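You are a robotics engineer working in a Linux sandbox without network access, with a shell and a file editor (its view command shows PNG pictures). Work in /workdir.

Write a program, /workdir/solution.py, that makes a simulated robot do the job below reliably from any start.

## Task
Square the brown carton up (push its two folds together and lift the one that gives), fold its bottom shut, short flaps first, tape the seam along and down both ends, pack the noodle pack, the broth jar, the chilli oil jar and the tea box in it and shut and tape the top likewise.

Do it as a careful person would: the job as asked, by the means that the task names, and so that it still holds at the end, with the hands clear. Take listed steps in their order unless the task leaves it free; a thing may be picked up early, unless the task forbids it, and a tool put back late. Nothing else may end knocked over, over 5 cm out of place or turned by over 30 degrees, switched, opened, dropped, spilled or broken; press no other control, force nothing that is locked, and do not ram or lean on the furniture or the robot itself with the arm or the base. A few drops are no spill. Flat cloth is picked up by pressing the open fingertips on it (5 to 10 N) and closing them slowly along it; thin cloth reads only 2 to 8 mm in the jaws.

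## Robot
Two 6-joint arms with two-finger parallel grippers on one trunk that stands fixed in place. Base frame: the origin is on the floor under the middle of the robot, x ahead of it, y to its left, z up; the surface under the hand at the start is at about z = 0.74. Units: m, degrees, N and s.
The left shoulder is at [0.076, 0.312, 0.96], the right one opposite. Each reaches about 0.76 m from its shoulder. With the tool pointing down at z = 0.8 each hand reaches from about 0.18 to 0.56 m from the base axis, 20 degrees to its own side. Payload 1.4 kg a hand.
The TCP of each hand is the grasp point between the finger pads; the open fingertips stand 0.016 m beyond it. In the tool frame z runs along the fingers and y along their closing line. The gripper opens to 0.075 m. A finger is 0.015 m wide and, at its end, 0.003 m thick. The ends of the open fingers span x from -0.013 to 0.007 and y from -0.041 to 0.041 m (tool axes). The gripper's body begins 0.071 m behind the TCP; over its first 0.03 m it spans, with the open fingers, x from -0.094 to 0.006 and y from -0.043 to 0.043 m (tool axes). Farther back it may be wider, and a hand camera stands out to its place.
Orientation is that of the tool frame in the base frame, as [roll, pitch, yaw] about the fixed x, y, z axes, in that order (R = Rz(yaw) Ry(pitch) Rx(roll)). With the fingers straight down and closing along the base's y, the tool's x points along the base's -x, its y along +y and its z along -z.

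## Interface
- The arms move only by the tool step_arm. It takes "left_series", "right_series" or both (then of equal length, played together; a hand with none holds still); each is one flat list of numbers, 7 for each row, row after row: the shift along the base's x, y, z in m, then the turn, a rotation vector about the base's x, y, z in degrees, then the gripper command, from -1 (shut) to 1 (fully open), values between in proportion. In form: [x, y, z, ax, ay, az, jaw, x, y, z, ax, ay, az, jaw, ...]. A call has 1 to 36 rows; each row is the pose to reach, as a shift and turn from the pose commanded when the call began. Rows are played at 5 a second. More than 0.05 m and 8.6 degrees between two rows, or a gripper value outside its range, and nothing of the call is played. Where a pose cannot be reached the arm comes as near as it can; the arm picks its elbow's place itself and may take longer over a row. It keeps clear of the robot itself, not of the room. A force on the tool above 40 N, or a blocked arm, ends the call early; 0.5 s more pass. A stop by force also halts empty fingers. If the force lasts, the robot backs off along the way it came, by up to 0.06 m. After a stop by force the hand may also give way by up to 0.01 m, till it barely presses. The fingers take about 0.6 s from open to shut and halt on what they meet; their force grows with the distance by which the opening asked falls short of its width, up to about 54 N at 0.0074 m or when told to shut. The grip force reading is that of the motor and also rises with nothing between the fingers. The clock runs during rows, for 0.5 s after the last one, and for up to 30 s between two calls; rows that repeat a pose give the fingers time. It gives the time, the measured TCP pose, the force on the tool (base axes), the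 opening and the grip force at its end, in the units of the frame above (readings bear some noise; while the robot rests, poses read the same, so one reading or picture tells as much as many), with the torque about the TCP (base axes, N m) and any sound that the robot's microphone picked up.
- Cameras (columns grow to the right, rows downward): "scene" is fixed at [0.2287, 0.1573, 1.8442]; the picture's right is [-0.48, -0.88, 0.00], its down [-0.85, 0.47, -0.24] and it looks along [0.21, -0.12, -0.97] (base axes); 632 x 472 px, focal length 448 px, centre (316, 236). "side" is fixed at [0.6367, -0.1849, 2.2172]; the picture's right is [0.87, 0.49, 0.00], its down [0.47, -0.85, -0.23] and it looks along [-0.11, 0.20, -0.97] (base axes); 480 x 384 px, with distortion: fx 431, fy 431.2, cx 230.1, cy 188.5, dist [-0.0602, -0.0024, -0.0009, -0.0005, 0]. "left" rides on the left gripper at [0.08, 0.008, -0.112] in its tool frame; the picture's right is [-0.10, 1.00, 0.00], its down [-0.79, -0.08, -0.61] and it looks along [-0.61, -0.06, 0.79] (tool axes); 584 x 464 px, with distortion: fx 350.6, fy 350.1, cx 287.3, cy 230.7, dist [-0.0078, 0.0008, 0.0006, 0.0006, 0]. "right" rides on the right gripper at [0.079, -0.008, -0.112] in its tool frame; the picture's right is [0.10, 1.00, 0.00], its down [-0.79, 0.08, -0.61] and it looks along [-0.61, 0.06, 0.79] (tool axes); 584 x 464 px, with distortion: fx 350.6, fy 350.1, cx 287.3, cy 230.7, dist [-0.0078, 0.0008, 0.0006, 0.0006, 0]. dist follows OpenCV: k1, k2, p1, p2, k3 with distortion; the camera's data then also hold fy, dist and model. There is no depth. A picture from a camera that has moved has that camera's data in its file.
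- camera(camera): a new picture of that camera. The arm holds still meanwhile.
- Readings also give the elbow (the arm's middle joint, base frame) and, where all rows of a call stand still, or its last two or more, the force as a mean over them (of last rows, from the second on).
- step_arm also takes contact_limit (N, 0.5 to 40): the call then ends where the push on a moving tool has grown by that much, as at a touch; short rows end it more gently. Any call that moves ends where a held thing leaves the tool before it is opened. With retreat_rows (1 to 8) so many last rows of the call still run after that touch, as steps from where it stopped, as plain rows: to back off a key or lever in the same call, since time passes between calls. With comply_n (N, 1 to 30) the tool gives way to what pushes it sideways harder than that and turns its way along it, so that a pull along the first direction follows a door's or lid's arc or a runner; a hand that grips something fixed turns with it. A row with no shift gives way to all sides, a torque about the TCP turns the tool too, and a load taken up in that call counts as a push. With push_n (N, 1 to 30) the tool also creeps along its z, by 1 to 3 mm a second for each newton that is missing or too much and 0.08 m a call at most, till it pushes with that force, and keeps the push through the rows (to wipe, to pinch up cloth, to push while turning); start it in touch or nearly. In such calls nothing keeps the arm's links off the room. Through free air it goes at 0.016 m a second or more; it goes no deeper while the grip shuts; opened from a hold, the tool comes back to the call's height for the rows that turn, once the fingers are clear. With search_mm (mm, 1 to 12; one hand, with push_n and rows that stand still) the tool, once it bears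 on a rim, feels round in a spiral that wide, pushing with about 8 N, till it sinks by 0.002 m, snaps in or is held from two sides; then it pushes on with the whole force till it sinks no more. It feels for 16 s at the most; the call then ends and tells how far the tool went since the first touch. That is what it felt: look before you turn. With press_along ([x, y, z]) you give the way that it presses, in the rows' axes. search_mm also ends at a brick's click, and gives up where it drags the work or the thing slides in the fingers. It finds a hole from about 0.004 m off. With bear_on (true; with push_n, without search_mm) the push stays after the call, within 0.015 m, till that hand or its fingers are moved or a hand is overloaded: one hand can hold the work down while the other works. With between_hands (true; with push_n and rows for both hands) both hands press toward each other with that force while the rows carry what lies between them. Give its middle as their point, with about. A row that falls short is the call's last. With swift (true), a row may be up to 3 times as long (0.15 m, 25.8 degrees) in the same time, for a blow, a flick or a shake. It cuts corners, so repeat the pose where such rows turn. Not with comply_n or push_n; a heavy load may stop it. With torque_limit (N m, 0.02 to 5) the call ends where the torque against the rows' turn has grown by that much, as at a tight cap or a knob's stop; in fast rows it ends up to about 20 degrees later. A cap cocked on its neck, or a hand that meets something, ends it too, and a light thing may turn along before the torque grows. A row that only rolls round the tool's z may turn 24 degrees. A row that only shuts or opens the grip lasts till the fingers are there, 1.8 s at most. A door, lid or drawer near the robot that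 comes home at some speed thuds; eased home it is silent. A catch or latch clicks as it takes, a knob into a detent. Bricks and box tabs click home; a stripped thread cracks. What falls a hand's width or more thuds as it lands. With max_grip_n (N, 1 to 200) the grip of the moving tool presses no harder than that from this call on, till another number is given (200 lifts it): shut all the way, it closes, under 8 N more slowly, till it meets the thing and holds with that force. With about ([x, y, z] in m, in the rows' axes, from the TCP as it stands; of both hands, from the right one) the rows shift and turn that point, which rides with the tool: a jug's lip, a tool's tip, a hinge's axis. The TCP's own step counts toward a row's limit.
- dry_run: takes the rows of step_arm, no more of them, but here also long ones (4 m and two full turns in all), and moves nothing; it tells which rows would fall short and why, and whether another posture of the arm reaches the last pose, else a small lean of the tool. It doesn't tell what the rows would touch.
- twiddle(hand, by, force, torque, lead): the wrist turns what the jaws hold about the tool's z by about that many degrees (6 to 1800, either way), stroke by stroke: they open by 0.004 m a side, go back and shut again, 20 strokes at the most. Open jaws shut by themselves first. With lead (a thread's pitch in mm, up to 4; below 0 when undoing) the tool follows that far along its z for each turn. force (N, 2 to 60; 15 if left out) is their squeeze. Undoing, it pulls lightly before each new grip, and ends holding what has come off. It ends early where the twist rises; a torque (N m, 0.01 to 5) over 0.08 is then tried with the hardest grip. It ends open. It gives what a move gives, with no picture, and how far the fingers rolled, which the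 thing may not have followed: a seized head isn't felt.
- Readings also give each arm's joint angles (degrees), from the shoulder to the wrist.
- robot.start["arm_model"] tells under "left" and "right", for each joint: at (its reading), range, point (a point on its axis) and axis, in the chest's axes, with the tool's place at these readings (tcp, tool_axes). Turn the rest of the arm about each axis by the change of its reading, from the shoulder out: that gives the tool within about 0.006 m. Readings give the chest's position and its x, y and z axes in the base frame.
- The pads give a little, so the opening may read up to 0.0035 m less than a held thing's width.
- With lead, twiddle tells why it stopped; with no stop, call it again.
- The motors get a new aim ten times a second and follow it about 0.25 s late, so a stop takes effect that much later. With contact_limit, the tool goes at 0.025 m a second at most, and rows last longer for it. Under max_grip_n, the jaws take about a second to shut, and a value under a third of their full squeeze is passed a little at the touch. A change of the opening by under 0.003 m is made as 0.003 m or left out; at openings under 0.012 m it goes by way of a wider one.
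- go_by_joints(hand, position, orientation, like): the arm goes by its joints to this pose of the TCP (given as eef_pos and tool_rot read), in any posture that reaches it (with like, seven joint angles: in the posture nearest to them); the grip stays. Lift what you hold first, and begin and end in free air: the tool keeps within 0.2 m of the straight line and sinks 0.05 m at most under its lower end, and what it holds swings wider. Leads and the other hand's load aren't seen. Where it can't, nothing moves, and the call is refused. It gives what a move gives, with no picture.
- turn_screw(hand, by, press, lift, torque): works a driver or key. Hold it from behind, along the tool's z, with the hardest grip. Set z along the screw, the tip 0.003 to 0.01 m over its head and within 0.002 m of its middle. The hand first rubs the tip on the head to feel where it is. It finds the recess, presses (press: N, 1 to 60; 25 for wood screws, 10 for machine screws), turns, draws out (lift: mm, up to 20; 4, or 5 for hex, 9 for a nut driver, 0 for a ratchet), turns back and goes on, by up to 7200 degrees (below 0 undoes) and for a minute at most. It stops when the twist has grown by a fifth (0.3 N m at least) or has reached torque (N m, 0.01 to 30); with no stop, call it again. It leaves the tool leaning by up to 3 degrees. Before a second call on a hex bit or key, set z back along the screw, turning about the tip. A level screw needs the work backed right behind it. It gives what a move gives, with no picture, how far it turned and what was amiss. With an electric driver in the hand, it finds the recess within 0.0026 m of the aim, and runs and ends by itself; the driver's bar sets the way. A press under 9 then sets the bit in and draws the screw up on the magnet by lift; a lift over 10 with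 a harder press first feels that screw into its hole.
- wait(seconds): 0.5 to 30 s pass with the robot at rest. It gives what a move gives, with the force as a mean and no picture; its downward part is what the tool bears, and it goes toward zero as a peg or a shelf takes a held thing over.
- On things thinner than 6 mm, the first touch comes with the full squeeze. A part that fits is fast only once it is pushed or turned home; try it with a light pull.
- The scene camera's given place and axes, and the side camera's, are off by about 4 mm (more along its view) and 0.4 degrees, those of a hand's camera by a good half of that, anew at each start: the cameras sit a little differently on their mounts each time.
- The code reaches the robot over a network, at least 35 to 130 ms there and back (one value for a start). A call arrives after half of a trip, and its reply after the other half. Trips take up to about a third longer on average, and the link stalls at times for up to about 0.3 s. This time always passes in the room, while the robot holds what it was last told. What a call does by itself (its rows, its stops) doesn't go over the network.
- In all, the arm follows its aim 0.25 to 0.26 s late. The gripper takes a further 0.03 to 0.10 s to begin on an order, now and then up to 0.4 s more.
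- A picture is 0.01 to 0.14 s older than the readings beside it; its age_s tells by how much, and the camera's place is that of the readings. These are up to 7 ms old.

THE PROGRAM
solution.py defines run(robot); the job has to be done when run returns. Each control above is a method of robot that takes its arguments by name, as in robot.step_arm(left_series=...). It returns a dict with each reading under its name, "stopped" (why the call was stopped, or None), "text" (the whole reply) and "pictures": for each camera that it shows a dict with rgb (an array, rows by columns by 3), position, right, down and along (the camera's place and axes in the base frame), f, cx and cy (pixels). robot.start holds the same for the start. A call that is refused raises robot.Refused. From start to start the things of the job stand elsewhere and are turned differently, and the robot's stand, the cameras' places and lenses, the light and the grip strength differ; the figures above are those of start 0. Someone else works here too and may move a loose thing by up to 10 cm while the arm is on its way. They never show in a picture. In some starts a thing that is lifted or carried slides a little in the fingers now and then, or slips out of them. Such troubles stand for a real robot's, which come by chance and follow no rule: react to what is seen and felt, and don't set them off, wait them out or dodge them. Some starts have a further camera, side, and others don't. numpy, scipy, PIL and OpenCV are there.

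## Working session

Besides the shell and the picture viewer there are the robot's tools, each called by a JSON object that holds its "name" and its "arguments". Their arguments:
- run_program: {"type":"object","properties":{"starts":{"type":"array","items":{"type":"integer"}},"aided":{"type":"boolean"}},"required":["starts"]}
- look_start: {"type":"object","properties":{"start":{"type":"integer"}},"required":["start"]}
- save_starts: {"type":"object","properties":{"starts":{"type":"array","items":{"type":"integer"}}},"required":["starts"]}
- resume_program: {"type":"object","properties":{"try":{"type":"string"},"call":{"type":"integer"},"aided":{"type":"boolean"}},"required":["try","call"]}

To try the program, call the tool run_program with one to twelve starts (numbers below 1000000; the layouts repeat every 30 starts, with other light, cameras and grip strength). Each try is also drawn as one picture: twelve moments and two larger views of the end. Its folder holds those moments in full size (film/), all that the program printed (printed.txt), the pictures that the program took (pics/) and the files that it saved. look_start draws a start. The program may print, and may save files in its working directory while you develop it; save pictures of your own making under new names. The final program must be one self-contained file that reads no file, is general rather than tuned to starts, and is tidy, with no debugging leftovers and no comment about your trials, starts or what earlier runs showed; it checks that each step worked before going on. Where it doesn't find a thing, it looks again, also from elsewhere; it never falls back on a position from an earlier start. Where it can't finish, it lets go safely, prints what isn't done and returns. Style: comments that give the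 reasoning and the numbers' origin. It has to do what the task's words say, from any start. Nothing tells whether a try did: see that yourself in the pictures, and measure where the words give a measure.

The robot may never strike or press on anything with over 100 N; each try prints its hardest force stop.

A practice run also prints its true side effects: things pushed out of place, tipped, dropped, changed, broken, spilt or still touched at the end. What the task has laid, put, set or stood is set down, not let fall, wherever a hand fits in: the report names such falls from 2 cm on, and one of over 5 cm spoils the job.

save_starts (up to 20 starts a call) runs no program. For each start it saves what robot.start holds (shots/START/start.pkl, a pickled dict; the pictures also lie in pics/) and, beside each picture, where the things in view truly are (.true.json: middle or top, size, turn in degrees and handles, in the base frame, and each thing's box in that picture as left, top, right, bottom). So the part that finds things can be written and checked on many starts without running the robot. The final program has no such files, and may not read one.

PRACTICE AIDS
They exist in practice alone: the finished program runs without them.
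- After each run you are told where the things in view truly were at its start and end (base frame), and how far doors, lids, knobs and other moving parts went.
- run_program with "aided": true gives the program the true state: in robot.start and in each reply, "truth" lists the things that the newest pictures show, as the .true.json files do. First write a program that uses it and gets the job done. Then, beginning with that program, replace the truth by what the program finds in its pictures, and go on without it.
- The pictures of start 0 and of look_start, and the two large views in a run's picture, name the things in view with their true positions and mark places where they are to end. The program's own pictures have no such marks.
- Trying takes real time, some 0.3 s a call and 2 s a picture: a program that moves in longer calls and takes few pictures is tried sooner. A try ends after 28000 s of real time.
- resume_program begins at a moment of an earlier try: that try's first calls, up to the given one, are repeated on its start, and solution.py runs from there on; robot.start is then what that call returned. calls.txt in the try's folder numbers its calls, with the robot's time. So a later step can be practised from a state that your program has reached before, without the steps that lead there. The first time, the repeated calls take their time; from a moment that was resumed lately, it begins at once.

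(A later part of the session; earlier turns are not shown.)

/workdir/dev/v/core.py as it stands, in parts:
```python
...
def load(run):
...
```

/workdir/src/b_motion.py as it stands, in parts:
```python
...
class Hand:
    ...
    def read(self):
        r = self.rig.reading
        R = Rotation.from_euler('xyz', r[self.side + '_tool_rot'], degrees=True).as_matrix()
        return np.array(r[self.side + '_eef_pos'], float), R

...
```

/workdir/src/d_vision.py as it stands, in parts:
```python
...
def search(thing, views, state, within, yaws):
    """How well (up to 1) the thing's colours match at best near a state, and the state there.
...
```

```bash
cd /workdir; cat > dev/tp.py <<'E'
import sys,re
for d in sys.argv[1:]:
  L=open(d+'/notes.txt').read().split('\n'); out=[]; print('==',d[-3:], *[l[l.index('|'):] for l in L if '| noo' in l or '| bro' in l])
  for l in L:
    m=re.search(r'(-?\d+),(-?\d+),(-?\d+) F(-?[\d.]+),(-?[\d.]+)((?: R)*)( SNAP)?',l)
    if m: out.append(f'{m[1]},{m[3]}'+('S' if m[7] else ''))
    if l.startswith('taped'): print('  ',' '.join(out), l[6:15]); out=[]
E
python3 dev/tp.py runs/095_start1*; awk '/== tlongs/{f=1} f' runs/095_start163/notes.txt | cut -c1-200 | head -36
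```

```text
== 158 | noo 16,25,20 tilt 0 yaw -4 | bro -79,-2,32 tilt 0 | chi -17,-34,27 tilt 6 | tea 50,-37,29 tilt 0 yaw 0
   -126,-54 -126,-4 -66,20 97,25 135,18 134,-10 119,-5 120,-55 118,-51 118,-50S True 1.0 
   -123,-36 -122,-8 -63,18 97,23 138,23 137,-7 123,-6 123,-40S 122,-36S True 1.0 
== 161 | noo 19,26,19 tilt 2 yaw -3 | bro -81,1,32 tilt 0 | chi -17,-40,27 tilt 6 | tea 47,-37,29 tilt 0 yaw 1
   -116,-57 -114,-6 -62,21 98,20 143,20 144,-7 130,-6 130,-55 129,-50 128,-50S True 1.0 
   -121,-35 -119,-9S -64,22 97,19 141,22 140,-9 127,-9 126,-40 125,-36S True 1.0 
== 162 | noo 11,29,20 tilt 0 yaw -1 | bro -81,-4,32 tilt 0 | chi -20,-40,27 tilt 6 | tea 37,-40,29 tilt 8 yaw 1
   -123,-55 -122,-8 -65,18 99,20 137,19 138,-8 126,-6 127,-55 125,-50 124,-50S True 1.0 
   -123,-36 -122,-9S -72,27 95,22 138,21 140,-9 133,-10 134,-44S 131,-35S True 1.0 
== 163 | noo 16,25,20 tilt 0 yaw -4 | bro -81,-3,32 tilt 0 | chi -17,-38,27 tilt 6 | tea 47,-39,29 tilt 0 yaw 0
   -119,-57 -117,-6 -68,22 96,20 142,19 142,-10 125,-7 125,-58 124,-51 123,-50S True 1.0 
   -118,-36 -116,-7 -118,-38 -117,-9S -70,22 93,23 140,24 140,-8 127,-6 127,-41S 126,-35S True 1.0 
== 164 | noo 20,28,19 tilt 3 yaw -3 | bro -74,-3,32 tilt 0 | chi -16,-40,26 tilt 6 | tea 40,-40,29 tilt 9 yaw 1
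   -120,-57 -120,-9 -64,17 99,19 138,21 138,-7 127,-7 126,-55 126,-52 125,-51S True 1.0 
   -124,-35 -123,-12 -64,18 99,18 134,22 135,-8 125,-10 125,-41S 123,-36S True 1.0 
== 165 | noo 18,25,19 tilt 2 yaw -3 | bro -80,-3,32 tilt 0 | chi -18,-40,27 tilt 6 | tea 46,-37,29 tilt 0 yaw 0
   -121,-55 -121,-6 -68,20 95,19 138,21 137,-8 128,-7 128,-55 126,-50 126,-50S True 1.0 
   -122,-37 -121,-11 -69,19 96,20 137,22 137,-7 126,-6 126,-40S 124,-36S True 1.0 
== 166 | noo 17,27,20 tilt 0 yaw -1 | bro -81,-2,32 tilt 0 | chi -18,-41,27 tilt 6 | tea 41,-38,29 tilt 9 yaw 0
   -124,-53 -123,-8 -66,22 98,21 137,21 137,-6 126,-7 126,-56 124,-49 123,-50S True 1.0 
   -123,-36 -122,-8S -63,22 100,21 138,24 138,-6 127,-7 127,-40S 125,-34S True 1.0 
== 167 | noo 15,30,19 tilt 3 yaw 0 | bro -86,1,32 tilt 0 | chi -28,-39,27 tilt 6 | tea 39,-38,29 tilt 0 yaw 0
   -117,-57 -116,-10 -71,23 96,19 143,20 143,-7 130,-5 130,-54 129,-47 128,-47S True 1.0 
   -120,-37 -118,-6S -69,21 96,19 140,23 138,-7 125,-7 125,-40 124,-35S True 1.0 
== 168 | noo 19,26,20 tilt 3 yaw -4 | bro -79,-5,33 tilt 1 | chi -14,-39,25 tilt 0 | tea 46,-40,30 tilt 0 yaw -1
   -121,-55 -120,-7 -64,22 95,24 142,21 142,-7 125,-5 125,-54 123,-49 122,-49S True 1.0 
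   -120,-35 -119,-9S -64,21 95,23 143,24 142,-7 125,-7 125,-38S 123,-35S True 1.0 
== 169 | noo 19,28,19 tilt 2 yaw -3 | bro -80,-1,32 tilt 0 | chi -20,-38,27 tilt 7 | tea 39,-35,29 tilt 8 yaw 0
   -118,-58 -116,-8 -63,19 99,16 143,20 142,-7 128,-4 127,-54 127,-51 126,-51S True 1.0 
   -119,-37 -118,-10 -61,15 100,14 142,23 140,-7 124,-8 123,-40 123,-36 122,-35S True 1.0 
== 170 | noo 18,26,19 tilt 2 yaw -3 | bro -80,0,32 tilt 0 | chi -19,-43,27 tilt 6 | tea 40,-37,29 tilt 8 yaw 0
   -118,-57 -116,-6 -65,23 95,24 143,20 143,-8 127,-5 127,-56 126,-49 125,-48 120,-47S True 1.0 
   -118,-35 -117,-8S -65,22 95,22 142,22 141,-8 126,-5 126,-39 124,-35S True 1.0 
== 171 | noo 21,25,19 tilt 3 yaw -2 | bro -78,-3,32 tilt 0 | chi -16,-36,27 tilt 6 | tea 47,-42,29 tilt 0 yaw 0
   -121,-54 -120,-8 -65,22 98,22 139,22 139,-7 126,-7 127,-55 125,-49 124,-49 126,-47S True 1.0 
   -122,-35 -122,-10 -63,20 99,23 139,22 138,-8 125,-8 125,-40S 123,-34S True 1.0 
== tlongs call 571 t=1065 cpu=43
(573) upright [358, 2, -63, 90, 90, 90, 90, 90, 54, 91, 52, 90] shear 92 bb=90 bt=52 fb=90 ft=53 lb=90 lt=89 rt=89 sup 0.91 n270 d[0.5 0.8 0.2 0. ]
(581) upright [483, -37, -30, 90, 90, 90, 90, 90, 54, 91, 52, 90] shear 92 in [0.489, -0.039, 0.748] -30.0 bb=90 bt=52 fb=90 ft=53 lt=89 rt=89 sup 0.76 n243 d[0.8 0.3 0.1 0. ]
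gauge [ 0.428  1.204 -4.718  0.     0.     0.   ] 0.85 46 [2.989 1.316 1.493 0.    0.    0.   ]
  (590) STOP stopped in row 6 (right hand): the held thing left the tool; the commanded pose is now the measured one
(597) upright [483, -39, -30, 90, 90, 90, 90, 90, 54, 91, 52, 90] shear 92 bt=52 sup 0.95 n234 d[1.2 1.5 0.3 0. ]
gauge [-1.927  0.348 -6.052  0.     0.     0.   ] 0.98 52 [1.648 1.184 1.207 0.    0.    0.   ]
(617) upright [483, -39, -30, 90, 90, 90, 90, 90, 54, 91, 52, 90] shear 92 bt=52 fb=90 ft=53 lt=89 rt=89 sup 0.95 n231 d[1.2 1.5 0.3 0. ]
gauge [ 2.779 -0.494  4.105  0.     0.     0.   ] 0.82 31 [0.87  1.398 1.437 0.    0.    0.   ]
(627) upright [483, -39, -30, 90, 90, 90, 90, 90, 54, 91, 52, 90] shear 92 bt=52 fb=90 ft=53 lt=89 rt=89 sup 0.94 n232 d[1.2 1.5 0.3 0. ]
gauge [ 0.548 -0.608  2.169  0.     0.     0.   ] 0.84 32 [0.869 1.388 1.447 0.    0.    0.   ]
gauge [ 0.     0.     0.    -2.038 -1.294 -2.964] 0.73 41 [0.    0.    0.    1.255 3.727 3.295]
gun e(s,l,z) [ -6  -4 -10] roller -9 handle [-2  3  0] tilt 88 aside -2.1
(639) astride |l [ 0.444 -0.02   0.835] e[-5 -1 -2] F[  0.7   0.2 -11.1] w0.034
(639) upright [483, -39, -30, 90, 90, 90, 90, 90, 54, 91, 52, 90] shear 92 bt=90 fb=90 ft=90 lt=90 rt=90
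-118,0,-36 F4.3,1.5 gun e(s,l,z) [ -9  -5 -11] roller -8 handle [0 2 0] tilt 87  92 bt=90 fb=90 ft=90 lt=90 rt=90
-116,-0,-7 F4.8,1.8 gun e(s,l,z) [-10  -5 -11] roller -10 handle [1 3 0] tilt 88  92 bt=90 fb=90 ft=90 lt=90 rt=90
(651) upright [483, -39, -30, 90, 90, 90, 90, 90, 54, 91, 52, 90] shear 92 bt=53 fb=90 ft=53 lt=89 rt=89 sup 0.94 n231 d[1.2 1.5 0.3 0. ]
[ 0.3 -0.5 -0.2] [-26.7 -18.4  -2.9] [ 0.9  1.  -0.6] [-3.4  4.1 -2.6]  92 bt=53 fb=90 ft=53 lt=89 rt=89
[ 0.9 -0.9 -1.3] [ 0.5 -1.7  4.1] [-0.  -0.6  0.9] [-3.   3.9 -2.2]  92 bt=53 fb=90 ft=57 lt=89 rt=89
[ 1.6 -1.5 -2.6] [2.2 0.8 3.9] [-0.2 -0.7  1. ] [-2.6  3.9 -2.2]  92 bt=53 fb=90 ft=66 lt=89 rt=89
[ 2.1 -1.7 -3.5] [2.6 0.5 3.3] [-0.3 -0.6  0.8] [-1.2  3.8 -0.8]  92 bt=53 fb=90 ft=77 lt=89 rt=89
[ 2.6 -1.7 -4.3] [2.7 0.6 3.3] [-0.3 -0.6  0.8] [-1.1  3.8 -0.7]  92 bt=53 fb=90 ft=87 lt=89 rt=90
43:0.3/1,-1 55:1.2/-1,1 65:2.6/-1,1 76:3.5/-1,1 86:4.3/-1,1
glimpse (665) upright [483, -38, -30, 90, 90, 90, 90, 90, 90, 91, 52, 90] shear 92 bt=53 fb=90 ft=90 lt=90 rt=90
glimpse (668) upright [474, -31, -29, 90, 90, 90, 90, 90, 90, 91, 52, 90] shear 92 bt=53 fb=90 ft=90 lt=90 rt=90
[ 0.2  0.7 -0.8] [ 2.   2.5 -1. ]  92 bt=56 fb=90 ft=90 lt=90 rt=90
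[ 1.2  0.5 -2.2] [-4.5  3.9  3.8]  92 bt=68 fb=90 ft=90 lt=90 rt=90
[ 1.8  0.1 -3.5] [-3.1  3.6  3.8]  92 bt=79 fb=90 ft=90 lt=90 rt=90
[ 2.  -0.6 -4.4] [-1.7  2.9  3.1]  92 bt=86 fb=90 ft=90 lt=90 rt=90
59:1.0 69:2.4 80:3.6 87:4.4
(676) upright [474, -31, -29, 90, 90, 90, 90, 90, 90, 91, 90, 90] shear 92 bt=90 fb=90 ft=90 lt=90 rt=90
(679) upright [466, -23, -29, 90, 90, 90, 90, 90, 54, 89, 53, 96] shear 92 bt=53 fb=90 ft=53 lt=89 rt=89 sup 0.90 n306 d[0.7 0.7 0.2 0. ]
(681) upright [466, -23, -29, 90, 90, 90, 90, 90, 54, 89, 53, 96] shear 92 bt=53 fb=90 ft=53 lt=89 rt=89 sup 0.89 n304 d[0.7 0.6 0.2 0. ]
(693) upright [480, -38, -30, 90, 90, 90, 90, 90, 54, 89, 53, 96] shear 92 bb=90 bt=53 fb=90 ft=53 lt=89 rt=89 sup 0.77 n243 d[0.8 0.3 0.1 0. ]
gauge [ 2.492 -0.614  1.262  0.     0.     0.   ] 0.84 31 [0.898 1.266 1.163 0.    0.    0.   ]
```

```bash
cd /workdir; python3 - <<'E'
import pickle,re
for run in ('095_start161','095_start158','095_start163'):
    L=pickle.load(open(f'/workdir/runs/{run}/log.pkl','rb'))
    print(run)
    for k,name,a,e in L:
        t=e.get('text','')
        if ' rip' in t or 'snap' in t:
            print(' ',k,[l[:230] for l in t.split('\n') if ' rip' in l or 'snap' in l])
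    break
E
```

```text
095_start161
  269 ['heard: rip']
  270 ['heard: rip, rip, rip']
  272 ['heard: rip, rip, rip']
  275 ['heard: rip']
  276 ['heard: rip']
  278 ['heard: snap']
  616 ['heard: rip']
  617 ['heard: snap, rip']
  618 ['heard: rip, rip']
  620 ['heard: rip, rip, rip, rip']
  623 ['heard: rip']
  624 ['heard: rip']
  625 ['heard: snap, rip, snap, rip']
  629 ['heard: snap']
```

```bash
cd /workdir && ./final && wc solution.py && (python3 -m pyflakes solution.py 2>&1 | head); grep -n -i -E "note\(|nshow|checkpoint|TRACE|truth|open\(|start [0-9]|trial|earlier|debug" solution.py; awk 'length>130' solution.py | wc -l; awk 'length>140' solution.py; cat src/0_head.txt; cat src/h_carton.py
```

```text
2770 lines 146 widest
  2770  17920 133740 solution.py
python3.13: No module named pyflakes
1007:        trial = np.r_[state[:2], yaw, state[3:]]
1010:            masks, rim = stencils(view, thing, trial, centre[2])
1020:            best = (float(score[k]), np.r_[1000 * grid[k], trial[2:]])
1299:    def note(self, thing, state):
1478:                    self.note(thing, fit.state)
1538:                    self.note(thing, fit.state)
2141:def is_open(scene):
2181:        if is_open(scene):
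7
        rig.go({left: [To(left.at, push=0 * Z, time=1.5)], right: [To(right.at, push=-u, time=1), To(arc(5) + 0.01 * u, push=0 * Z, speed=0.06)]})
        return To(self.lid.at(s, 0.004 * share * (z > 0) - 0.001 - self.aside, z), self.axes(60 * share), push=push, **{'speed': 0.035, **pace})
"""Set up a flat carton, tape its bottom, pack four things into it, and shut and tape its top.

The arms are soft, and they and the cameras are off by some degrees, so the robot first calibrates
them on the flat carton. From then on each thing is found by fitting its outline to the pictures,
and each path is given as the places and forces that a point of the hand should have. Every step
is checked by sight, feel or sound, and repeated if it went wrong.

Lengths are in m, angles in degrees and forces in N, except where a state is said to be in mm.
Sizes of things were measured on them; those of the arms come from the robot's arm model.
"""
# ---------------------------------------------------------------- setting the carton up

# Where the arms have the most slack: to square the carton, to fold and pack it, and to tape it.
FLAT_AT, FOLD_AT, TAPE_AT = vec(0.42, 0, TABLE), vec(0.35, 0, TABLE), vec(0.48, -0.04, TABLE)
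TAPE_YAW = 150                      # the seam then points just inside the left shoulder


def leaning(out, angle, camera=None):
    """Tool axes with the fingers pointing down and the hand leaning toward a level direction."""
    return tool(-cosd(angle) * Z - sind(angle) * out, out if camera is None else camera)


def from_above(hand, p):
    """Tool axes as nearly upright as the reach to a point on the table allows."""
    back = level(mount(hand.side) - p)
    return leaning(unit(back), np.interp(norm(back), (0.4, 0.6), (5, 27)), -X)


def back_off(scene, shifts):
    """Hands that press on something ease off where they are, then move by given shifts."""
    scene.rig.go({h: [To(h.at, push=0 * Z, time=0.6), To(h.at + shift, speed=0.1)] for h, shift in shifts.items()})


def watch(scene, **free):
    """See where the carton is; its walls' angle and its flaps' may be left open by some degrees."""
    spread = scene.carton.spread.copy()
    spread[SHEAR], spread[BOTTOM:TOP], spread[TOP:] = (free.get(k, 0) for k in ('shear', 'bottom', 'top'))
    hands = [h for h in scene.hands if not h.held]
    try:
        return scene.locate(scene.carton, spread, hands)
    except Lost:
        scene.rest(*hands)
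        scene.find([scene.carton], [scene.shoot(c) for c in scene.fixed], hands)
        return scene.locate(scene.carton, spread, hands)


def drag(scene):
    """Slide the flat carton under two fingertips to the middle, its bottom flaps toward the robot."""
    carton, (left, right) = scene.carton, scene.hands
    spots = block(np.linspace(-0.15, 0.15, 11), np.linspace(-0.09, 0.09, 7), (0,))
    for _ in range(10):
        watch(scene)
        shift, twist = level(FLAT_AT - carton.centre), wrap(-90 - carton.yaw)
        if norm(shift) < 0.028 and abs(twist) < 8:
            return
        # Only the middle has been cleared for swinging it round.
        twist = np.clip(twist, *vec(-1, 1) * (65 if norm(shift) < 0.04 else 10))
        tracks = np.array([level(carton.centre + k * shift, TABLE + 0.008) + spots @ Rz(carton.yaw + k * twist).T
                           for k in np.linspace(0, 1, 5)])
        # The tips grip card only when steep, so they go where they stay near their shoulders,
        # over the table, and far enough apart for the hands.
        far = [np.linalg.norm(tracks[..., :2] - mount(h.side)[:2], axis=2).max(0).clip(0.45)
               + (0.28 - tracks[..., 0].min(0)).clip(0) * 9 for h in scene.hands]
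        apart = (tracks[:, :, None, 1] - tracks[:, None, :, 1]).min(0)
        cost = np.maximum(far[0][:, None], far[1]) + 5 * (0.17 - apart).clip(0) - 0.2 * apart
        ways = {h: tracks[:, k] for h, k in zip(scene.hands, np.unravel_index(cost.argmin(), cost.shape))}
        left.point = right.point = TIP
        scene.reach({h: (w[0] + 0.035 * Z, from_above(h, w[0])) for h, w in ways.items()}, jaw=-1)
        scene.rig.go({h: [To(w[0], speed=0.06), To(push=-7 * Z)] for h, w in ways.items()}, rest=0)
        # Pressed with 7 N, it takes 2.5 N to slide.
        time = max(0.3, *(norm(w[1] - w[0]) / 0.07 for w in ways.values()))
        scene.rig.go({h: [To(b, from_above(h, b), push=-7 * Z + 2.5 * (b - a) / (norm(b - a) + 0.001), time=time)
                          for a, b in zip(w, w[1:])] for h, w in ways.items()})
        scene.rig.insist()
        back_off(scene, {h: 0.07 * Z + 0.04 * h.sign * Y for h in scene.hands})
        carton.put(carton.centre + shift, carton.yaw + twist)
    raise Stuck('the flat carton cannot be brought to the middle')


def open_out(scene, height):
    """Push the flat carton's folds together and lift the right one; False if it did not give.

    The right tip meets its fold at a height over the table, on the upper of the two layers.
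    The creases spring back by about 47 degrees, so the walls go on to 135.
    """
    carton, rig, (left, right) = scene.carton, scene.rig, scene.hands
    u, v = Rz(carton.yaw)[:, :2].T
    middle, out = level(carton.centre), {left: -u, right: u}
    folds = {h: middle + (LONG + SHORT) / 2 * out[h] for h in out}
    left.point = right.point = TIP
    scene.reach({h: (level(folds[h] + 0.025 * out[h], TABLE + 0.035),
                     tool(-sind(50) * out[h] + 0.1 * v - cosd(50) * Z, -v)) for h in out}, jaw=-1)
    rig.go({h: [To(level(h.aim, TABLE - 0.002), push=-2 * Z, speed=0.04)] for h in out}, rest=0.4)
    if max(abs(h.at[2] - TABLE) for h in out) > 0.018:
        back_off(scene, {h: 0.06 * Z for h in out})
        return False                # a tip has come down on something
    z, lift = {left: left.at[2] + 0.002, right: right.at[2] + height}, dict.fromkeys(out, 0)
    rig.go({h: [To(level(folds[h] + 0.012 * out[h], z[h]), push=0 * Z)] for h in out})
    rig.settle(left, right, within=0.001)
    # Only a light touch leaves the tips free to be brought to their heights.
    for force in (2, 2, 2, 4, 9):
        rig.go({h: [To(level(folds[h], z[h]), push=lift[h] * Z - force * out[h], time=0.8)] for h in out}, rest=0.4)
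        folds = {h: h.at for h in out}
        lift = {h: lift[h] + np.clip(250 * (z[h] - h.at[2]), -1, 1) for h in out}
        note('tips', force, *[f'{1000*(h.at[2]-z[h]):.1f}' for h in out])
    corner, hinge = left.at, right.at - SHORT * u

    def arc(angle):
        return hinge + (SHORT - 0.005) * (cosd(angle) * u + sind(angle) * Z) + 0.005 * cosd(min(angle, 90)) * u
    # Nearly flat, the push has next to no lever, so it starts hard and eases as the walls rise.
    steps = ((0, 21), (3, 21), (7, 20), (14, 17), (22, 12), (30, 9))
    done = rig.go({left: [To(corner, push=force * u + (lift[left] - angle / 15) * Z, time=1.2) for angle, force in steps],
                   right: [To(arc(angle), push=lift[right] * Z - force * u, time=1.2) for angle, force in steps]}, rest=0.4)
    # The fold goes round the lower hinge. Were the carton lifted flat, it would be 10 mm farther out.
    radius = norm(cross(right.at - hinge - (left.at - corner) @ u * u, v))
    note('radius', 1000*radius, 1000*(right.at-hinge), 1000*(left.at-corner), cstate())
    if not done or not -0.012 < radius - SHORT < 0.005:
        rig.go({left: [To(left.at, push=0 * Z, time=1.5)], right: [To(right.at, push=-u, time=1), To(arc(5) + 0.01 * u, push=0 * Z, speed=0.06)]})
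        back_off(scene, {h: 0.06 * Z + 0.04 * out[h] for h in out})
        return False
    rig.go({left: [To(push=4 * u - 2 * Z, time=1.2), To(push=2 * u - 2 * Z)],
            right: [To(arc(42), push=-4 * u, time=1.2)]
            + [To(arc(a), push=-2 * (sind(a) * u - cosd(a) * Z), speed=0.07) for a in range(55, 136, 10)]})
    rig.wait(12)                    # the creases creep for about 10 s
    right.go(*[To(arc(a), push=0 * Z, speed=0.05) for a in range(125, 64, -10)])
    back_off(scene, {h: 0.06 * out[h] + 0.04 * Z for h in out})
    carton.state[SHEAR] = 88
    carton.put(hinge - LONG / 2 * u, carton.yaw)
    return True


def square_up(scene):
    carton = scene.carton
    for height in (0.007, 0.008, 0.006, 0.009, 0.007, 0.005):
        drag(scene)
        if open_out(scene, height):
            watch(scene, shear=15)
            if carton.state[SHEAR] > 70:
                return
            break
        scene.rest()
        scene.review()
        clear_away(scene)
    raise Stuck('the carton does not open out')


def stand_up(scene):
    """Pinch the upper bottom flap and swing the tube onto its top end."""
    carton, (left, right) = scene.carton, scene.hands

    def pinch(frame, pitch):
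        # The fingers slant in from the right, which keeps the wrist clear of its ends.
        return frame @ tool(cosd(35) * (Ry(-pitch) @ -Z) + sind(35) * Y, -Y)
    frame = Rz(carton.yaw + 90)
    top = carton.centre + frame @ vec(0, -SHORT / 2 * cosd(carton.state[SHEAR]), HALF[0])
    p, R = top + frame @ vec(-HINGE[0] - 0.05, -0.02, 0.015), pinch(frame, 65)
    right.point = TCP
    scene.travel({left: resting(left), right: right.joints(p - 0.06 * R[:, 2], R)}, jaw=1)
    right.go(To(p, speed=0.06))
    scene.rig.settle(right)
    right.go(To(jaw=-1, time=1), rest=0.6, max_grip_n=20)
    end = FOLD_AT + vec(HALF[0], -0.02, 0.208)
    # It rolls over its far edge, and goes sideways only once it hangs: a drag would shear it.
    aside = p[1] + 0.005 - end[1]
    right.go(*[To(end + vec(x, y, z), pinch(np.eye(3), pitch), speed=0.08, spin=25) for pitch, x, y, z in (
        (45, -0.035, aside, 0.012), (20, -0.015, aside, 0.04), (0, 0, aside, 0.03), (-3, 0, 0, 0.02))],
        To(end - 0.003 * Z, push=-2 * Z, speed=0.03), rest=0.4)
    right.go(To(right.at, push=0 * Z), To(jaw=opening(0.04), time=0.8), To(right.at - 0.06 * right.R[:, 2], speed=0.08))
    carton.posture = 'bottom up'
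    carton.put(FOLD_AT, -90)
    watch(scene, shear=15, bottom=4)


# ---------------------------------------------------------------- the standing carton


def seam(carton):
    """The level directions along the seam, to the left, and across it, away from the robot."""
    along = Rz(wrap(carton.yaw - 90, 180) + 90) @ X
    return along, cross(along, Z)


def cage(scene, place, yaw, diagonal=None):
    """Take two opposite corners between the open fingers and slide the carton to a place.

    Yaw is the seam's heading there. The left hand takes the far corner if the diagonal is 1 and
    the near one if it is -1; by default, that which keeps the hands most nearly side by side.
    """
    carton, rig = scene.carton, scene.rig
    start, first = level(carton.centre), heading(seam(carton)[0])
    diagonal = diagonal or (1 if first + yaw > 180 else -1)
    # The tips go 20 mm under the walls' top, and the hands lean enough to clear standing flaps.
    z, width = carton.centre[2] + HINGE[1] - 0.02, 0.055

    def hold(hand, k, gap=0.0, skew=0.0):
        now = first + k * (yaw - first)
        frame = Rz(now) @ np.diag([hand.sign, -hand.sign * diagonal, 1])
        # The wrists have slack only when they lean to their own sides, however the corner faces.
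        slant = np.clip(diagonal * (now - 90 - 8 * hand.sign), 21, 65)
        corner = frame @ vec(HALF[1] + skew, HALF[0], 0)
        p = corner + frame @ vec(gap - width / 2 * sind(slant), gap - width / 2 * cosd(slant), 0)
        return (level(start + k * (place - start) + p, z), leaning(frame @ Rz(slant) @ X, 49),
                -2.5 * unit(corner))
    # Where the walls are not yet square, the corners stand out along the seam.
    skew = SHORT / 2 * abs(cosd(carton.state[SHEAR]))
    for hand in scene.hands:
        hand.point = TIP - 0.013 * X        # the fingertips' upper edge, which leads
    scene.reach({h: hold(h, 0, 0.02, skew)[:2] for h in scene.hands}, jaw=opening(width))
    rig.go({h: [To(hold(h, 0, 0, skew)[0], speed=0.05), To(*hold(h, 0), time=1)] for h in scene.hands}, rest=0.4)
    time = max(0.2, norm(level(place - start)) / 0.07 / 4, abs(yaw - first) / 20 / 4)
    rig.go({h: [To(*hold(h, k), time=time) for k in (0.25, 0.5, 0.75, 1)] for h in scene.hands}, rest=0.4)
    rig.insist()
    back_off(scene, {h: hold(h, 1, 0.025)[0] - hold(h, 1)[0] + 0.015 * Z for h in scene.hands})
    carton.put(place, carton.yaw + yaw - first)


def bring(scene, place, yaw, leeway=1):
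    """Slide the standing carton until it is seen at a place, with its seam at a heading."""
    carton = scene.carton
    for tolerance in (leeway, 1, 1.3, 1.6):
        watch(scene)
        twist = yaw - heading(seam(carton)[0])
        if norm(level(carton.centre - place)) < 0.02 * tolerance and abs(twist) < 4.5 * tolerance:
            return
        cage(scene, place, yaw + np.clip(twist / 2, -2, 2))        # it trails the hands by 0 to 4 degrees
    raise Stuck('the carton cannot be brought into place')


def quarter_turn(scene):
    """Clasp the carton by its end walls, lift it, roll the wrists and set it on its next face.

    The tips have friction only within 15 degrees of square to the wall. So flat, the hands clear
    the table for a quarter of a turn.
    """
    carton, rig = scene.carton, scene.rig
    along, across = seam(carton)
    lying = carton.posture == 'lying'
    # Near its centre of weight, and just high enough for the hands' bodies.
    offset = 0.014 * across + 0.016 * Z if lying else -0.02 * Z
    start = carton.centre + offset
    end = level(FOLD_AT, TABLE + (HINGE[0] if lying else HALF[0])) + turn(-90 * along) @ offset

    def clasp(hand, share, z, roll, gap=0.0):
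        out = hand.sign * unit(along + share * (Y - along))
        return (level(start + share * (end - start), z) + (HALF[1] + 0.002 + gap) * out,
                leaning(out, np.interp(z, (start[2], 0.86), (78, 81)), Ry(roll) @ -X), -7.5 * out)
    scene.left.point = scene.right.point = TIP
    scene.reach({h: clasp(h, 0, start[2], 90, 0.03)[:2] for h in scene.hands}, jaw=-1)
    rig.go({h: [To(clasp(h, 0, start[2], 90)[0], speed=0.04), To(*clasp(h, 0, start[2], 90))] for h in scene.hands}, rest=0.4)
    # Its corners sweep 0.12 m round the tips.
    way = ((0.1, 0.875, 88), (0.5, 0.885, 45), (1, 0.86, 0), (1, end[2] - 0.003, -3))
    rig.go({h: [To(*clasp(h, *stop), speed=0.05, spin=30) for stop in way] for h in scene.hands}, rest=0.4)
    back_off(scene, {h: 0.04 * h.sign * Y + 0.01 * Z for h in scene.hands})
    carton.posture = 'upright' if lying else 'lying'
    carton.put(FOLD_AT, -90)


def is_open(scene):
    """Whether a fingertip goes into the carton from above; it looks much alike on each of its faces."""
    hand, corners = scene.left, np.vstack(scene.carton.parts())
    hand.point, middle = TIP, level(corners.max(0) + corners.min(0), 2 * TABLE) / 2
    scene.reach({hand: (middle + 0.19 * Z, from_above(hand, middle))}, jaw=-1)
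    # The lying carton is the lowest. Aimed 22 mm under its upper wall, the tip presses on it with 9 N.
    hand.go(To(middle + (2 * HALF[0] - 0.022) * Z, speed=0.04), rest=0.4)
    short = hand.at[2] - hand.aim[2]
    note('poke', 1000*short, cstate())
    back_off(scene, {hand: 0.07 * Z})
    return short < 0.011


def taped_share(scene):
    """How much of the middle line of the carton's upper face is taped, of 12 places along it.

    Tape is more orange than the card on both sides of it or, in its gloss, paler.
    """
    carton, (along, across) = scene.carton, seam(scene.carton)
    middle = level(carton.centre, np.vstack(carton.parts())[:, 2].max() + 0.001)
    face = scene.sight(middle + np.linspace(-0.095, 0.095, 12)[:, None, None] * along
                       + vec(-0.052, -0.008, 0.008, 0.052)[:, None] * across, 0.9)[0]
    contrast = face[:, 1:3, None] - face[:, None, ::3]
    contrast[..., 2] = contrast[..., 2].clip(0)
    return np.mean(np.linalg.norm(contrast, axis=3).min(2).max(1) > 0.055)


def turn_over(scene):
    """Turn the taped carton onto its bottom."""
    carton = scene.carton
    scene.review()
    clear_away(scene)
    bring(scene, FOLD_AT, 90)
    for _ in range(6):
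        quarter_turn(scene)
        # If it has slipped, it is on another face than expected.
        for posture in sorted(POSTURE, key=lambda name: name != carton.posture):
            carton.posture = posture
            with contextlib.suppress(Lost):
                scene.locate(carton, free=scene.hands)
                break
        if is_open(scene):
            carton.posture = 'upright'
            return
        carton.posture = 'bottom up' if taped_share(scene) > 0.5 else 'lying'
        note('face', carton.posture)
        if carton.posture == 'lying':
            watch(scene)
        else:
            bring(scene, FOLD_AT, 90)
    raise Stuck('the carton cannot be turned over')
```

```bash
cd /workdir && awk 'length>125 {print FILENAME": "FNR": "$0}' src/[a-z]_*.py | grep -v "note(\|nshow(" ; python3 - <<'E'
import ast,collections
src=open('/workdir/solution.py').read(); t=ast.parse(src)
loads=collections.Counter(n.id for n in ast.walk(t) if isinstance(n,ast.Name) and isinstance(n.ctx,ast.Load))+collections.Counter(n.attr for n in ast.walk(t) if isinstance(n,ast.Attribute) and isinstance(n.ctx,ast.Load))
for n in ast.walk(t):
    if isinstance(n,(ast.FunctionDef,ast.ClassDef)) and not loads[n.name] and not n.name.startswith('__'): print('unused def',n.name)
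    if isinstance(n,(ast.Import,ast.ImportFrom)):
        for a in n.names:
            if not loads[a.asname or a.name]: print('unused import',a.name)
    if isinstance(n,ast.Attribute) and isinstance(n.ctx,ast.Store) and not loads[n.attr]: print('unused attr',n.attr,n.lineno)
    if isinstance(n,ast.FunctionDef):
        L={m.id for m in ast.walk(n) if isinstance(m,ast.Name) and isinstance(m.ctx,ast.Load)}
        for m in ast.walk(n):
            if isinstance(m,ast.Name) and isinstance(m.ctx,ast.Store) and m.id not in L and m.id!='_': print('unused local',n.name,m.id)
        for a in n.args.args:
            if a.arg not in L and a.arg!='self': print('unused arg',n.name,a.arg)
for n in t.body:
    if isinstance(n,ast.Assign):
        for m in ast.walk(n):
            if isinstance(m,ast.Name) and isinstance(m.ctx,ast.Store) and not loads[m.id]: print('unused global',m.id)
E
```

```text
src/b_motion.py: 270:                 orientation=list(self.reading[hand.side + '_tool_rot']), like=list(self.reading[hand.side + '_joint angles']))
src/e_plan.py: 105:             return [[q] for q in tried if slack(q) > 3 and q[2] > BENT and (self.all_gaps(q, width) > self.margin).all()][:60]
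src/f_scene.py: 52:             return widths + [s for q in route for s in (To(q=q, speed=0.16 if hand.held else 0.22, spin=60), To(q=q, time=0.2))]
src/g_handle.py: 72:     turns = [Rz(a) for a in np.arange(0, thing.period or 1, 10)] if upright else [Rz(a) @ TOPPLED for a in range(90, 271, 30)]
src/g_handle.py: 80:                     and all(s.gap(points, 0) > 0.03 for s in solids if (s.low < high + 0.03).all() and (s.high > low - 0.03).all())):
src/h_carton.py: 108:         rig.go({left: [To(left.at, push=0 * Z, time=1.5)], right: [To(right.at, push=-u, time=1), To(arc(5) + 0.01 * u, push=0 * Z, speed=0.06)]})
src/h_carton.py: 239:     rig.go({h: [To(clasp(h, 0, start[2], 90)[0], speed=0.04), To(*clasp(h, 0, start[2], 90))] for h in scene.hands}, rest=0.4)
src/i_fold.py: 110:         rig.go({h: [To(*flap.pose(until), push=h.force - 3 * flap.turned(until) @ flap.out, time=0.8)] for h, flap in flaps.items()})
src/i_fold.py: 166:                               lambda a: leaning(Rz(a / 8) @ -lid.across, 58 - a / 4, Rz(-a / 5) @ -lid.across), -aside * lid.along)}
src/j_tape.py: 53:         return To(self.lid.at(s, 0.004 * share * (z > 0) - 0.001 - self.aside, z), self.axes(60 * share), push=push, **{'speed': 0.035, **pace})
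src/j_tape.py: 113:         if not roll(*[to(s, top, -7 * Z, speed=0.04) for s in np.linspace(-0.03, 0.1, 6)], to(0.1, top + 0.004, time=0.6), rips=3):
src/k_pack.py: 48:     hand.go(To(p - 0.025 * R[:, 2] * vec(0, 0, 1) - 0.012 * R[:, 2] * vec(1, 1, 0), speed=0.04), To(p + over - 0.02 * Z, speed=0.08))
unused local limbs R
unused local pick axes
unused arg release scene
```

```bash
cd /workdir && grep -v "^\s*\(note(\|nshow(\|checkpoint(\|TRACE\)" src/i_fold.py
```

```text
# ---------------------------------------------------------------- folding


class Lid:
    """The upper end of the standing carton, where it was last seen."""

    def __init__(self, carton):
        self.carton = carton
        self.along, self.across = seam(carton)
        self.middle = carton.centre + HINGE[1] * Z

    def at(self, along, across, up):
        """A place by its distances from the middle of the shut short flaps."""
        return self.middle + along * self.along + across * self.across + up * Z

    def flap(self, out):
        """Where the carton's state has the angle of the flap on one side."""
        sides = np.array([-Z, X, Z, -X]) @ self.carton.pose()[1].T
        return (BOTTOM if self.carton.posture == 'bottom up' else TOP) + int((sides @ out).argmax())

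    def angles(self, out):
        """The angles of the flap on one side and of the one that faces it."""
        return self.carton.state[[self.flap(out), self.flap(-out)]]

    def expect(self, angle, *sides):
        self.carton.state[[self.flap(out) for out in sides]] = angle

    def look(self, scene):
        """See the carton and the angles of these flaps anew."""
        watch(scene, **{'bottom' if self.carton.posture == 'bottom up' else 'top': 12})
        return Lid(self.carton)

    def glimpse(self, scene):
        """See the carton anew between hands that stay where they are, if enough of it shows."""
        with contextlib.suppress(Lost):
            scene.locate(self.carton)
        return Lid(self.carton)


class Flap:
    """The way of a fingertip that folds a flap.

    It is given by a place on the hinge, the level way out from the carton, and a function of the
    flap's angle that gives the tool's axes. Toward the end, the tip may slide along the hinge.
    """

    def __init__(self, hinge, out, axes, slide=0):
        self.hinge, self.out, self.axes, self.slide = hinge, out, axes, slide

    def turned(self, angle):
        return turn(angle * cross(self.out, Z))

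    def pose(self, angle, gap=0.005, radius=0.053):
        """The tip runs on the outer face, 17 mm from the flap's edge."""
        return (self.hinge + self.slide * np.interp(angle, (25, 80), (0, 1))
                + self.turned(angle) @ (radius * Z + gap * self.out), self.axes(angle))

    def place(self, p):
        """How far in from the hinge and above it a point is."""
        return (self.hinge - p) @ self.out, p[2] - self.hinge[2]

    def tamed(self, push, give, angle, radius):
        """A push less what would slide a springy tip far up or down the flap, once its friction yields.

        A tip that has slid toward the hinge, where it lacks lever, may be pushed up the harder.
        """
        out, up = self.turned(angle) @ self.out, self.turned(angle) @ Z
        slide = give @ up - give @ out * (up @ give @ out) / (out @ give @ out)
        return push - up * (slide @ push - np.clip(slide @ push, -0.015, max(0.002, 0.028 - radius / 2))) / (slide @ up)

    def way_out(self, angle):
        """The tip follows the flap as it springs back, and leaves."""
        back = np.linspace(angle - 12, 0.4 * angle, 4)
        return [To(*self.pose(a), push=0 * Z, speed=0.05) for a in back] + [
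            To(self.pose(back[-1])[0] + 0.03 * Z + 0.07 * self.out)]


def crease(scene, flaps, until, push, now=0, slope=0):
    """Hands that are at their flaps fold them up to an angle; gives the angle, or 0 if they met nothing.

    Push has the force with which each hand starts. A hand that has no flap holds against the
    other, and what more that takes of it goes downward by a slope.
    """
    rig, first, out, load, most = scene.rig, dict(push), next(iter(flaps.values())).out, 0, 0
    rig.go({h: [To(*flap.pose(now, 0.012), speed=0.06)] for h, flap in flaps.items()}, rest=0.2)
    rig.settle(*(h for h in flaps if not h.push.any()), within=0.004)
    for _ in range(int((until - now) / 14) + 7):
        before, goal = now, min(now + 14, until)
        if not rig.go({h: [To(*flaps[h].pose(goal) if h in flaps else (), push=push[h], speed=0.04)] for h in push}):
            break
        slid = sum(level(h.at - h.aim) for h in push if h not in flaps)
        inward, up = np.mean([flap.place(h.at - slid) for h, flap in flaps.items()], 0)
        radius = np.hypot(inward, up)
        now = np.degrees(np.arctan2(inward, up) + np.arctan(0.005 / radius))
        load = np.mean([-h.force @ flap.turned(now) @ flap.out for h, flap in flaps.items()])
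        most = max(most, load)
        # Each step starts from the force that the last one took, so the soft arms do not lag.
        for h in push:
            if h in flaps:
                force = flaps[h].tamed(flaps[h].turned(min(10, now - before)) @ h.force, h.give, min(now + 7, until), radius)
                push[h] = force * min(1.15 if now - before < 5 else 1, 14 / norm(force))
            else:
                push[h] = first[h] + np.clip((h.force - first[h]) @ out, -2, 9) * (out - slope * Z)
        if now > until - (6 if load < 12 else 10) or radius < 0.025 or load < 0.5 < most - 2.5:
            break
    if now > 80:
        # A little more force takes them to their ends, however the carton has slid.
        rig.go({h: [To(*flap.pose(until), push=h.force - 3 * flap.turned(until) @ flap.out, time=0.8)] for h, flap in flaps.items()})
    return now if load > 1 else 0           # a crease takes 2.5 N at the least


def square_tube(scene):
    """Bring the tube to its place with its walls square or a little beyond.

    Short of square, it falls flat again at the least push.
    """
    carton = scene.carton
    for _ in range(5):
        shear = carton.state[SHEAR]
        if 87 < shear < 103 and norm(level(carton.centre - FOLD_AT)) < 0.03 and abs(heading(seam(carton)[0]) - 90) < 12:
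            return
        cage(scene, FOLD_AT, 90, 1 if shear > 100 else -1)
        carton.state[SHEAR] = 90
        watch(scene, shear=10)
    raise Stuck('the carton does not stay square')


def fold_shorts(scene):
    """Both hands fold the short flaps together, so that their pushes balance.

    A flap stays at 0.6 of the angle at which it was held for 10 s. At the bottom they go to their
    creases' end, to stay shut; at the top the goods are in the way.
    """
    carton = scene.carton
    until = 152 if carton.posture == 'bottom up' else 100
    for _ in range(3):
        square_tube(scene)
        lid = Lid(carton)
        # The hands start nearly level, where their tips have friction, and push along the
        # diagonal that squares the tube.
        aside = 0.025 * (carton.posture == 'bottom up' and carton.state[SHEAR] < 92)
        flaps = {h: Flap(lid.at(h.sign * HALF[1], -h.sign * aside, 0), h.sign * lid.along,
                         lambda a, h=h: leaning(h.sign * lid.along, np.interp(a, (0, 55, 100, 150), (70, 42, 36, 19))))
                 for h in scene.hands}
        scene.left.point = scene.right.point = TIP
        scene.reach({h: flap.pose(0, 0.035) for h, flap in flaps.items()}, jaw=opening(0.04))
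        angle = crease(scene, flaps, until, {h: 3 * unit(lid.middle - flap.hinge) - 0.5 * Z for h, flap in flaps.items()})
        scene.rig.wait(10)
        scene.rig.go({h: flap.way_out(angle or until) for h, flap in flaps.items()})
        carton.state[SHEAR] = 90    # the flaps between the walls keep them square from now on
        lid.expect(0.6 * angle, lid.along, -lid.along)
        if min(lid.look(scene).angles(lid.along)) > 40 and angle > until - 12:
            return
    raise Stuck('the short flaps do not stay folded')


def long_flaps(scene, lid, aside=0):
    """The hands' ways on the long flaps: the left one's on the far flap, the right one's in line with it."""
    return {scene.left: Flap(lid.at(0.02, HALF[0], 0.004), lid.across,
                             lambda a: tool(-Z - (0.6 - a / 150) * lid.across - 0.8 * lid.along, lid.along)),
            scene.right: Flap(lid.at(0.02, -HALF[0], 0.004), -lid.across,
                              lambda a: leaning(Rz(a / 8) @ -lid.across, 58 - a / 4, Rz(-a / 5) @ -lid.across), -aside * lid.along)}


def push_longs(scene, lid):
    """Crease the near flap and fold the far one, each against the other hand.

    A crease gives at about 8 N and takes no more as it goes on, so of two flaps that are pushed
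    alike only one would fold. The hand that holds against it pushes at half the lever.
    """
    rig, (left, right) = scene.rig, scene.hands
    flaps = long_flaps(scene, lid)
    far, near = flaps[left], flaps[right]
    left.point = right.point = TIP
    scene.reach({left: far.pose(0, 0.035, 0.032), right: near.pose(0, 0.035)}, jaw=-1)
    if max(lid.angles(lid.across)) < 25:
        left.go(To(*far.pose(5, 0.005, 0.032), speed=0.05), rest=0)
        if crease(scene, {right: near}, 62, {left: -5 * far.out - Z, right: -5 * near.out - Z}) < 45:
            return False
        lid.expect(35, near.out)
    rig.go({left: [To(*far.pose(0, 0.012), push=0 * Z, time=1.5)],
            right: [To(near.pose(lid.angles(near.out)[0] - 2, 0.005, 0.032)[0], near.axes(0), push=0 * Z, time=1.5)]})
    if crease(scene, {left: far}, 90, {left: -5 * far.out - Z, right: -4 * near.out - 2.5 * Z}, slope=0.8) < 75:
        return False
    lid.expect(90, far.out)
    back_off(scene, {right: 0.03 * near.out + 0.02 * Z})
    return True


def push_near(scene, lid):
    """The left hand clamps the carton by its far flap, and the right one folds the near flap."""
    left, right = scene.hands
    clamp = 20 if scene.carton.posture == 'upright' else 12     # bottom up, it stands on its open flaps
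    for _ in range(3):
        lid = lid.glimpse(scene)            # it has slid by up to 25 mm under the pushes
        near, now = long_flaps(scene, lid, 0.055)[right], max(0, lid.angles(-lid.across)[0] - 10)
        if not scene.rig.go({left: [To(lid.at(0.045, 0.022, 0.006), leaning(lid.along, 38), push=-clamp * Z, time=1.2)],
                             right: [To(*near.pose(now, 0.03), time=1.2)]}, rest=0):
            clamp = min(clamp, 16)          # the arm has bent so far that the robot took it for blocked
            continue
        angle = crease(scene, {right: near}, 90, {right: near.turned(now) @ lid.across * (3 if now else 5.5)}, now)
        if angle > 80:
            lid.expect(90, near.out)
            return True
        back_off(scene, {right: 0.05 * Z + 0.02 * near.out})
        right.go(To(*near.pose(0, 0.035, 0.09)))
    return False


def lock_shorts(scene, lid):
    """Fold the far flap over short flaps that stand half open, which would jam it.

    Leaning by 49 degrees, the right hand's underside is a level bar from its heel to its tip, long
    enough to hold both short flaps down. From 45 degrees on, the long flap holds them itself.
    """
    rig, (left, right) = scene.rig, scene.hands
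    heel, toe = vec(-0.094, 0, -0.055), TIP - 0.013 * X
    far = Flap(lid.at(0.005, HALF[0], 0.004), lid.across,
               lambda a: tool(-Z - (0.8 - a / 200) * lid.across - lid.along, lid.along), 0.05 * lid.along)

    def bar(s, z, lean, aside=-0.024):
        return lid.at(s, aside, z), leaning(-lid.along, lean, Z)
    left.point, right.point = TIP, heel
    scene.reach({right: bar(-0.07, 0.095, 68), left: far.pose(0, 0.035)}, jaw=-1)
    # The heel goes first, so that the toe clears the other flap's edge.
    right.go(To(*bar(-0.07, 0.035, 70), speed=0.06), To(*bar(-0.066, 0, 72), push=-3 * Z, speed=0.04),
             To(*bar(-0.043, 0, 72), push=-3 * Z + 0.5 * lid.along, speed=0.03))
    right.point = (heel + toe) / 2
    right.go(To(*bar(0.008, -0.002, 47), push=-6 * Z, spin=15), To(*bar(0.004, -0.008, 45), push=-18 * Z, time=1.2))
    for _ in range(3):
        angle = crease(scene, {left: far}, 52, {left: -5 * lid.across - Z, right: 4 * lid.across - 18 * Z})
        if angle > 38:
            break
        # The tip has gone over the flap's edge, and tries again from outside.
        left.go(To(left.at, push=0 * Z, time=0.6), To(level(left.at, lid.middle[2] + 0.09)),
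                To(*far.pose(0, 0.035, 0.09)), To(*far.pose(0, 0.035)))
    else:
        return False
    # The right hand makes room, and goes on to clamp the carton by the short flap at its own end.
    held = left.force
    right.point = TIP
    rig.go({left: [To(left.at, push=0.6 * held)],
            right: [To(right.at, push=-2 * Z, time=0.8), To(*bar(0.03, 0.025, 42, -0.03), push=0 * Z, speed=0.06),
                    To(*bar(-0.07, 0.025, 35, -0.035), speed=0.1), To(*bar(-0.07, 0, 35, -0.035), push=-15 * Z, time=1.2)]})
    angle = crease(scene, {left: far}, 90, {left: held, right: 2 * lid.across - 15 * Z}, angle)
    if angle < 75:
        return False
    near = long_flaps(scene, lid)[right]
    rig.go({left: [To(lid.at(0.045, 0.022, 0.006), leaning(lid.along, 38), push=-12 * Z, time=1.2)],
            right: [To(right.at, push=0 * Z, time=0.6), To(*bar(-0.09, 0.1, 35, -0.035))]})
    lid.expect(90, lid.along, -lid.along, far.out)
    scene.reach({right: near.pose(0, 0.035)})
    return True


def fold_longs(scene):
    """Fold the long flaps. Let go after 8 s, they stay about half shut."""
    carton = scene.carton
    for _ in range(4):
        locking = carton.posture == 'upright' and Lid(carton).angles(seam(carton)[1])[0] < 35
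        bring(scene, *((FOLD_AT + 0.012 * X, 115) if locking else (TAPE_AT, TAPE_YAW)))
        lid = Lid(carton)
        done = (lock_shorts if locking else push_longs)(scene, lid) and push_near(scene, lid)
        scene.rig.wait(8)
        scene.rig.go({h: [To(h.at + 0.04 * Z + 0.015 * h.sign * lid.across, push=0 * Z, time=1.5),
                          To(h.at + 0.07 * Z + 0.05 * h.sign * lid.across)] for h in scene.hands})
        for out in (lid.across, -lid.across):
            lid.expect(min(lid.angles(out)[0], 50), out)
        if min(lid.look(scene).angles(lid.across)) > 30 and done:
            return
    raise Stuck('the long flaps do not stay folded')
```

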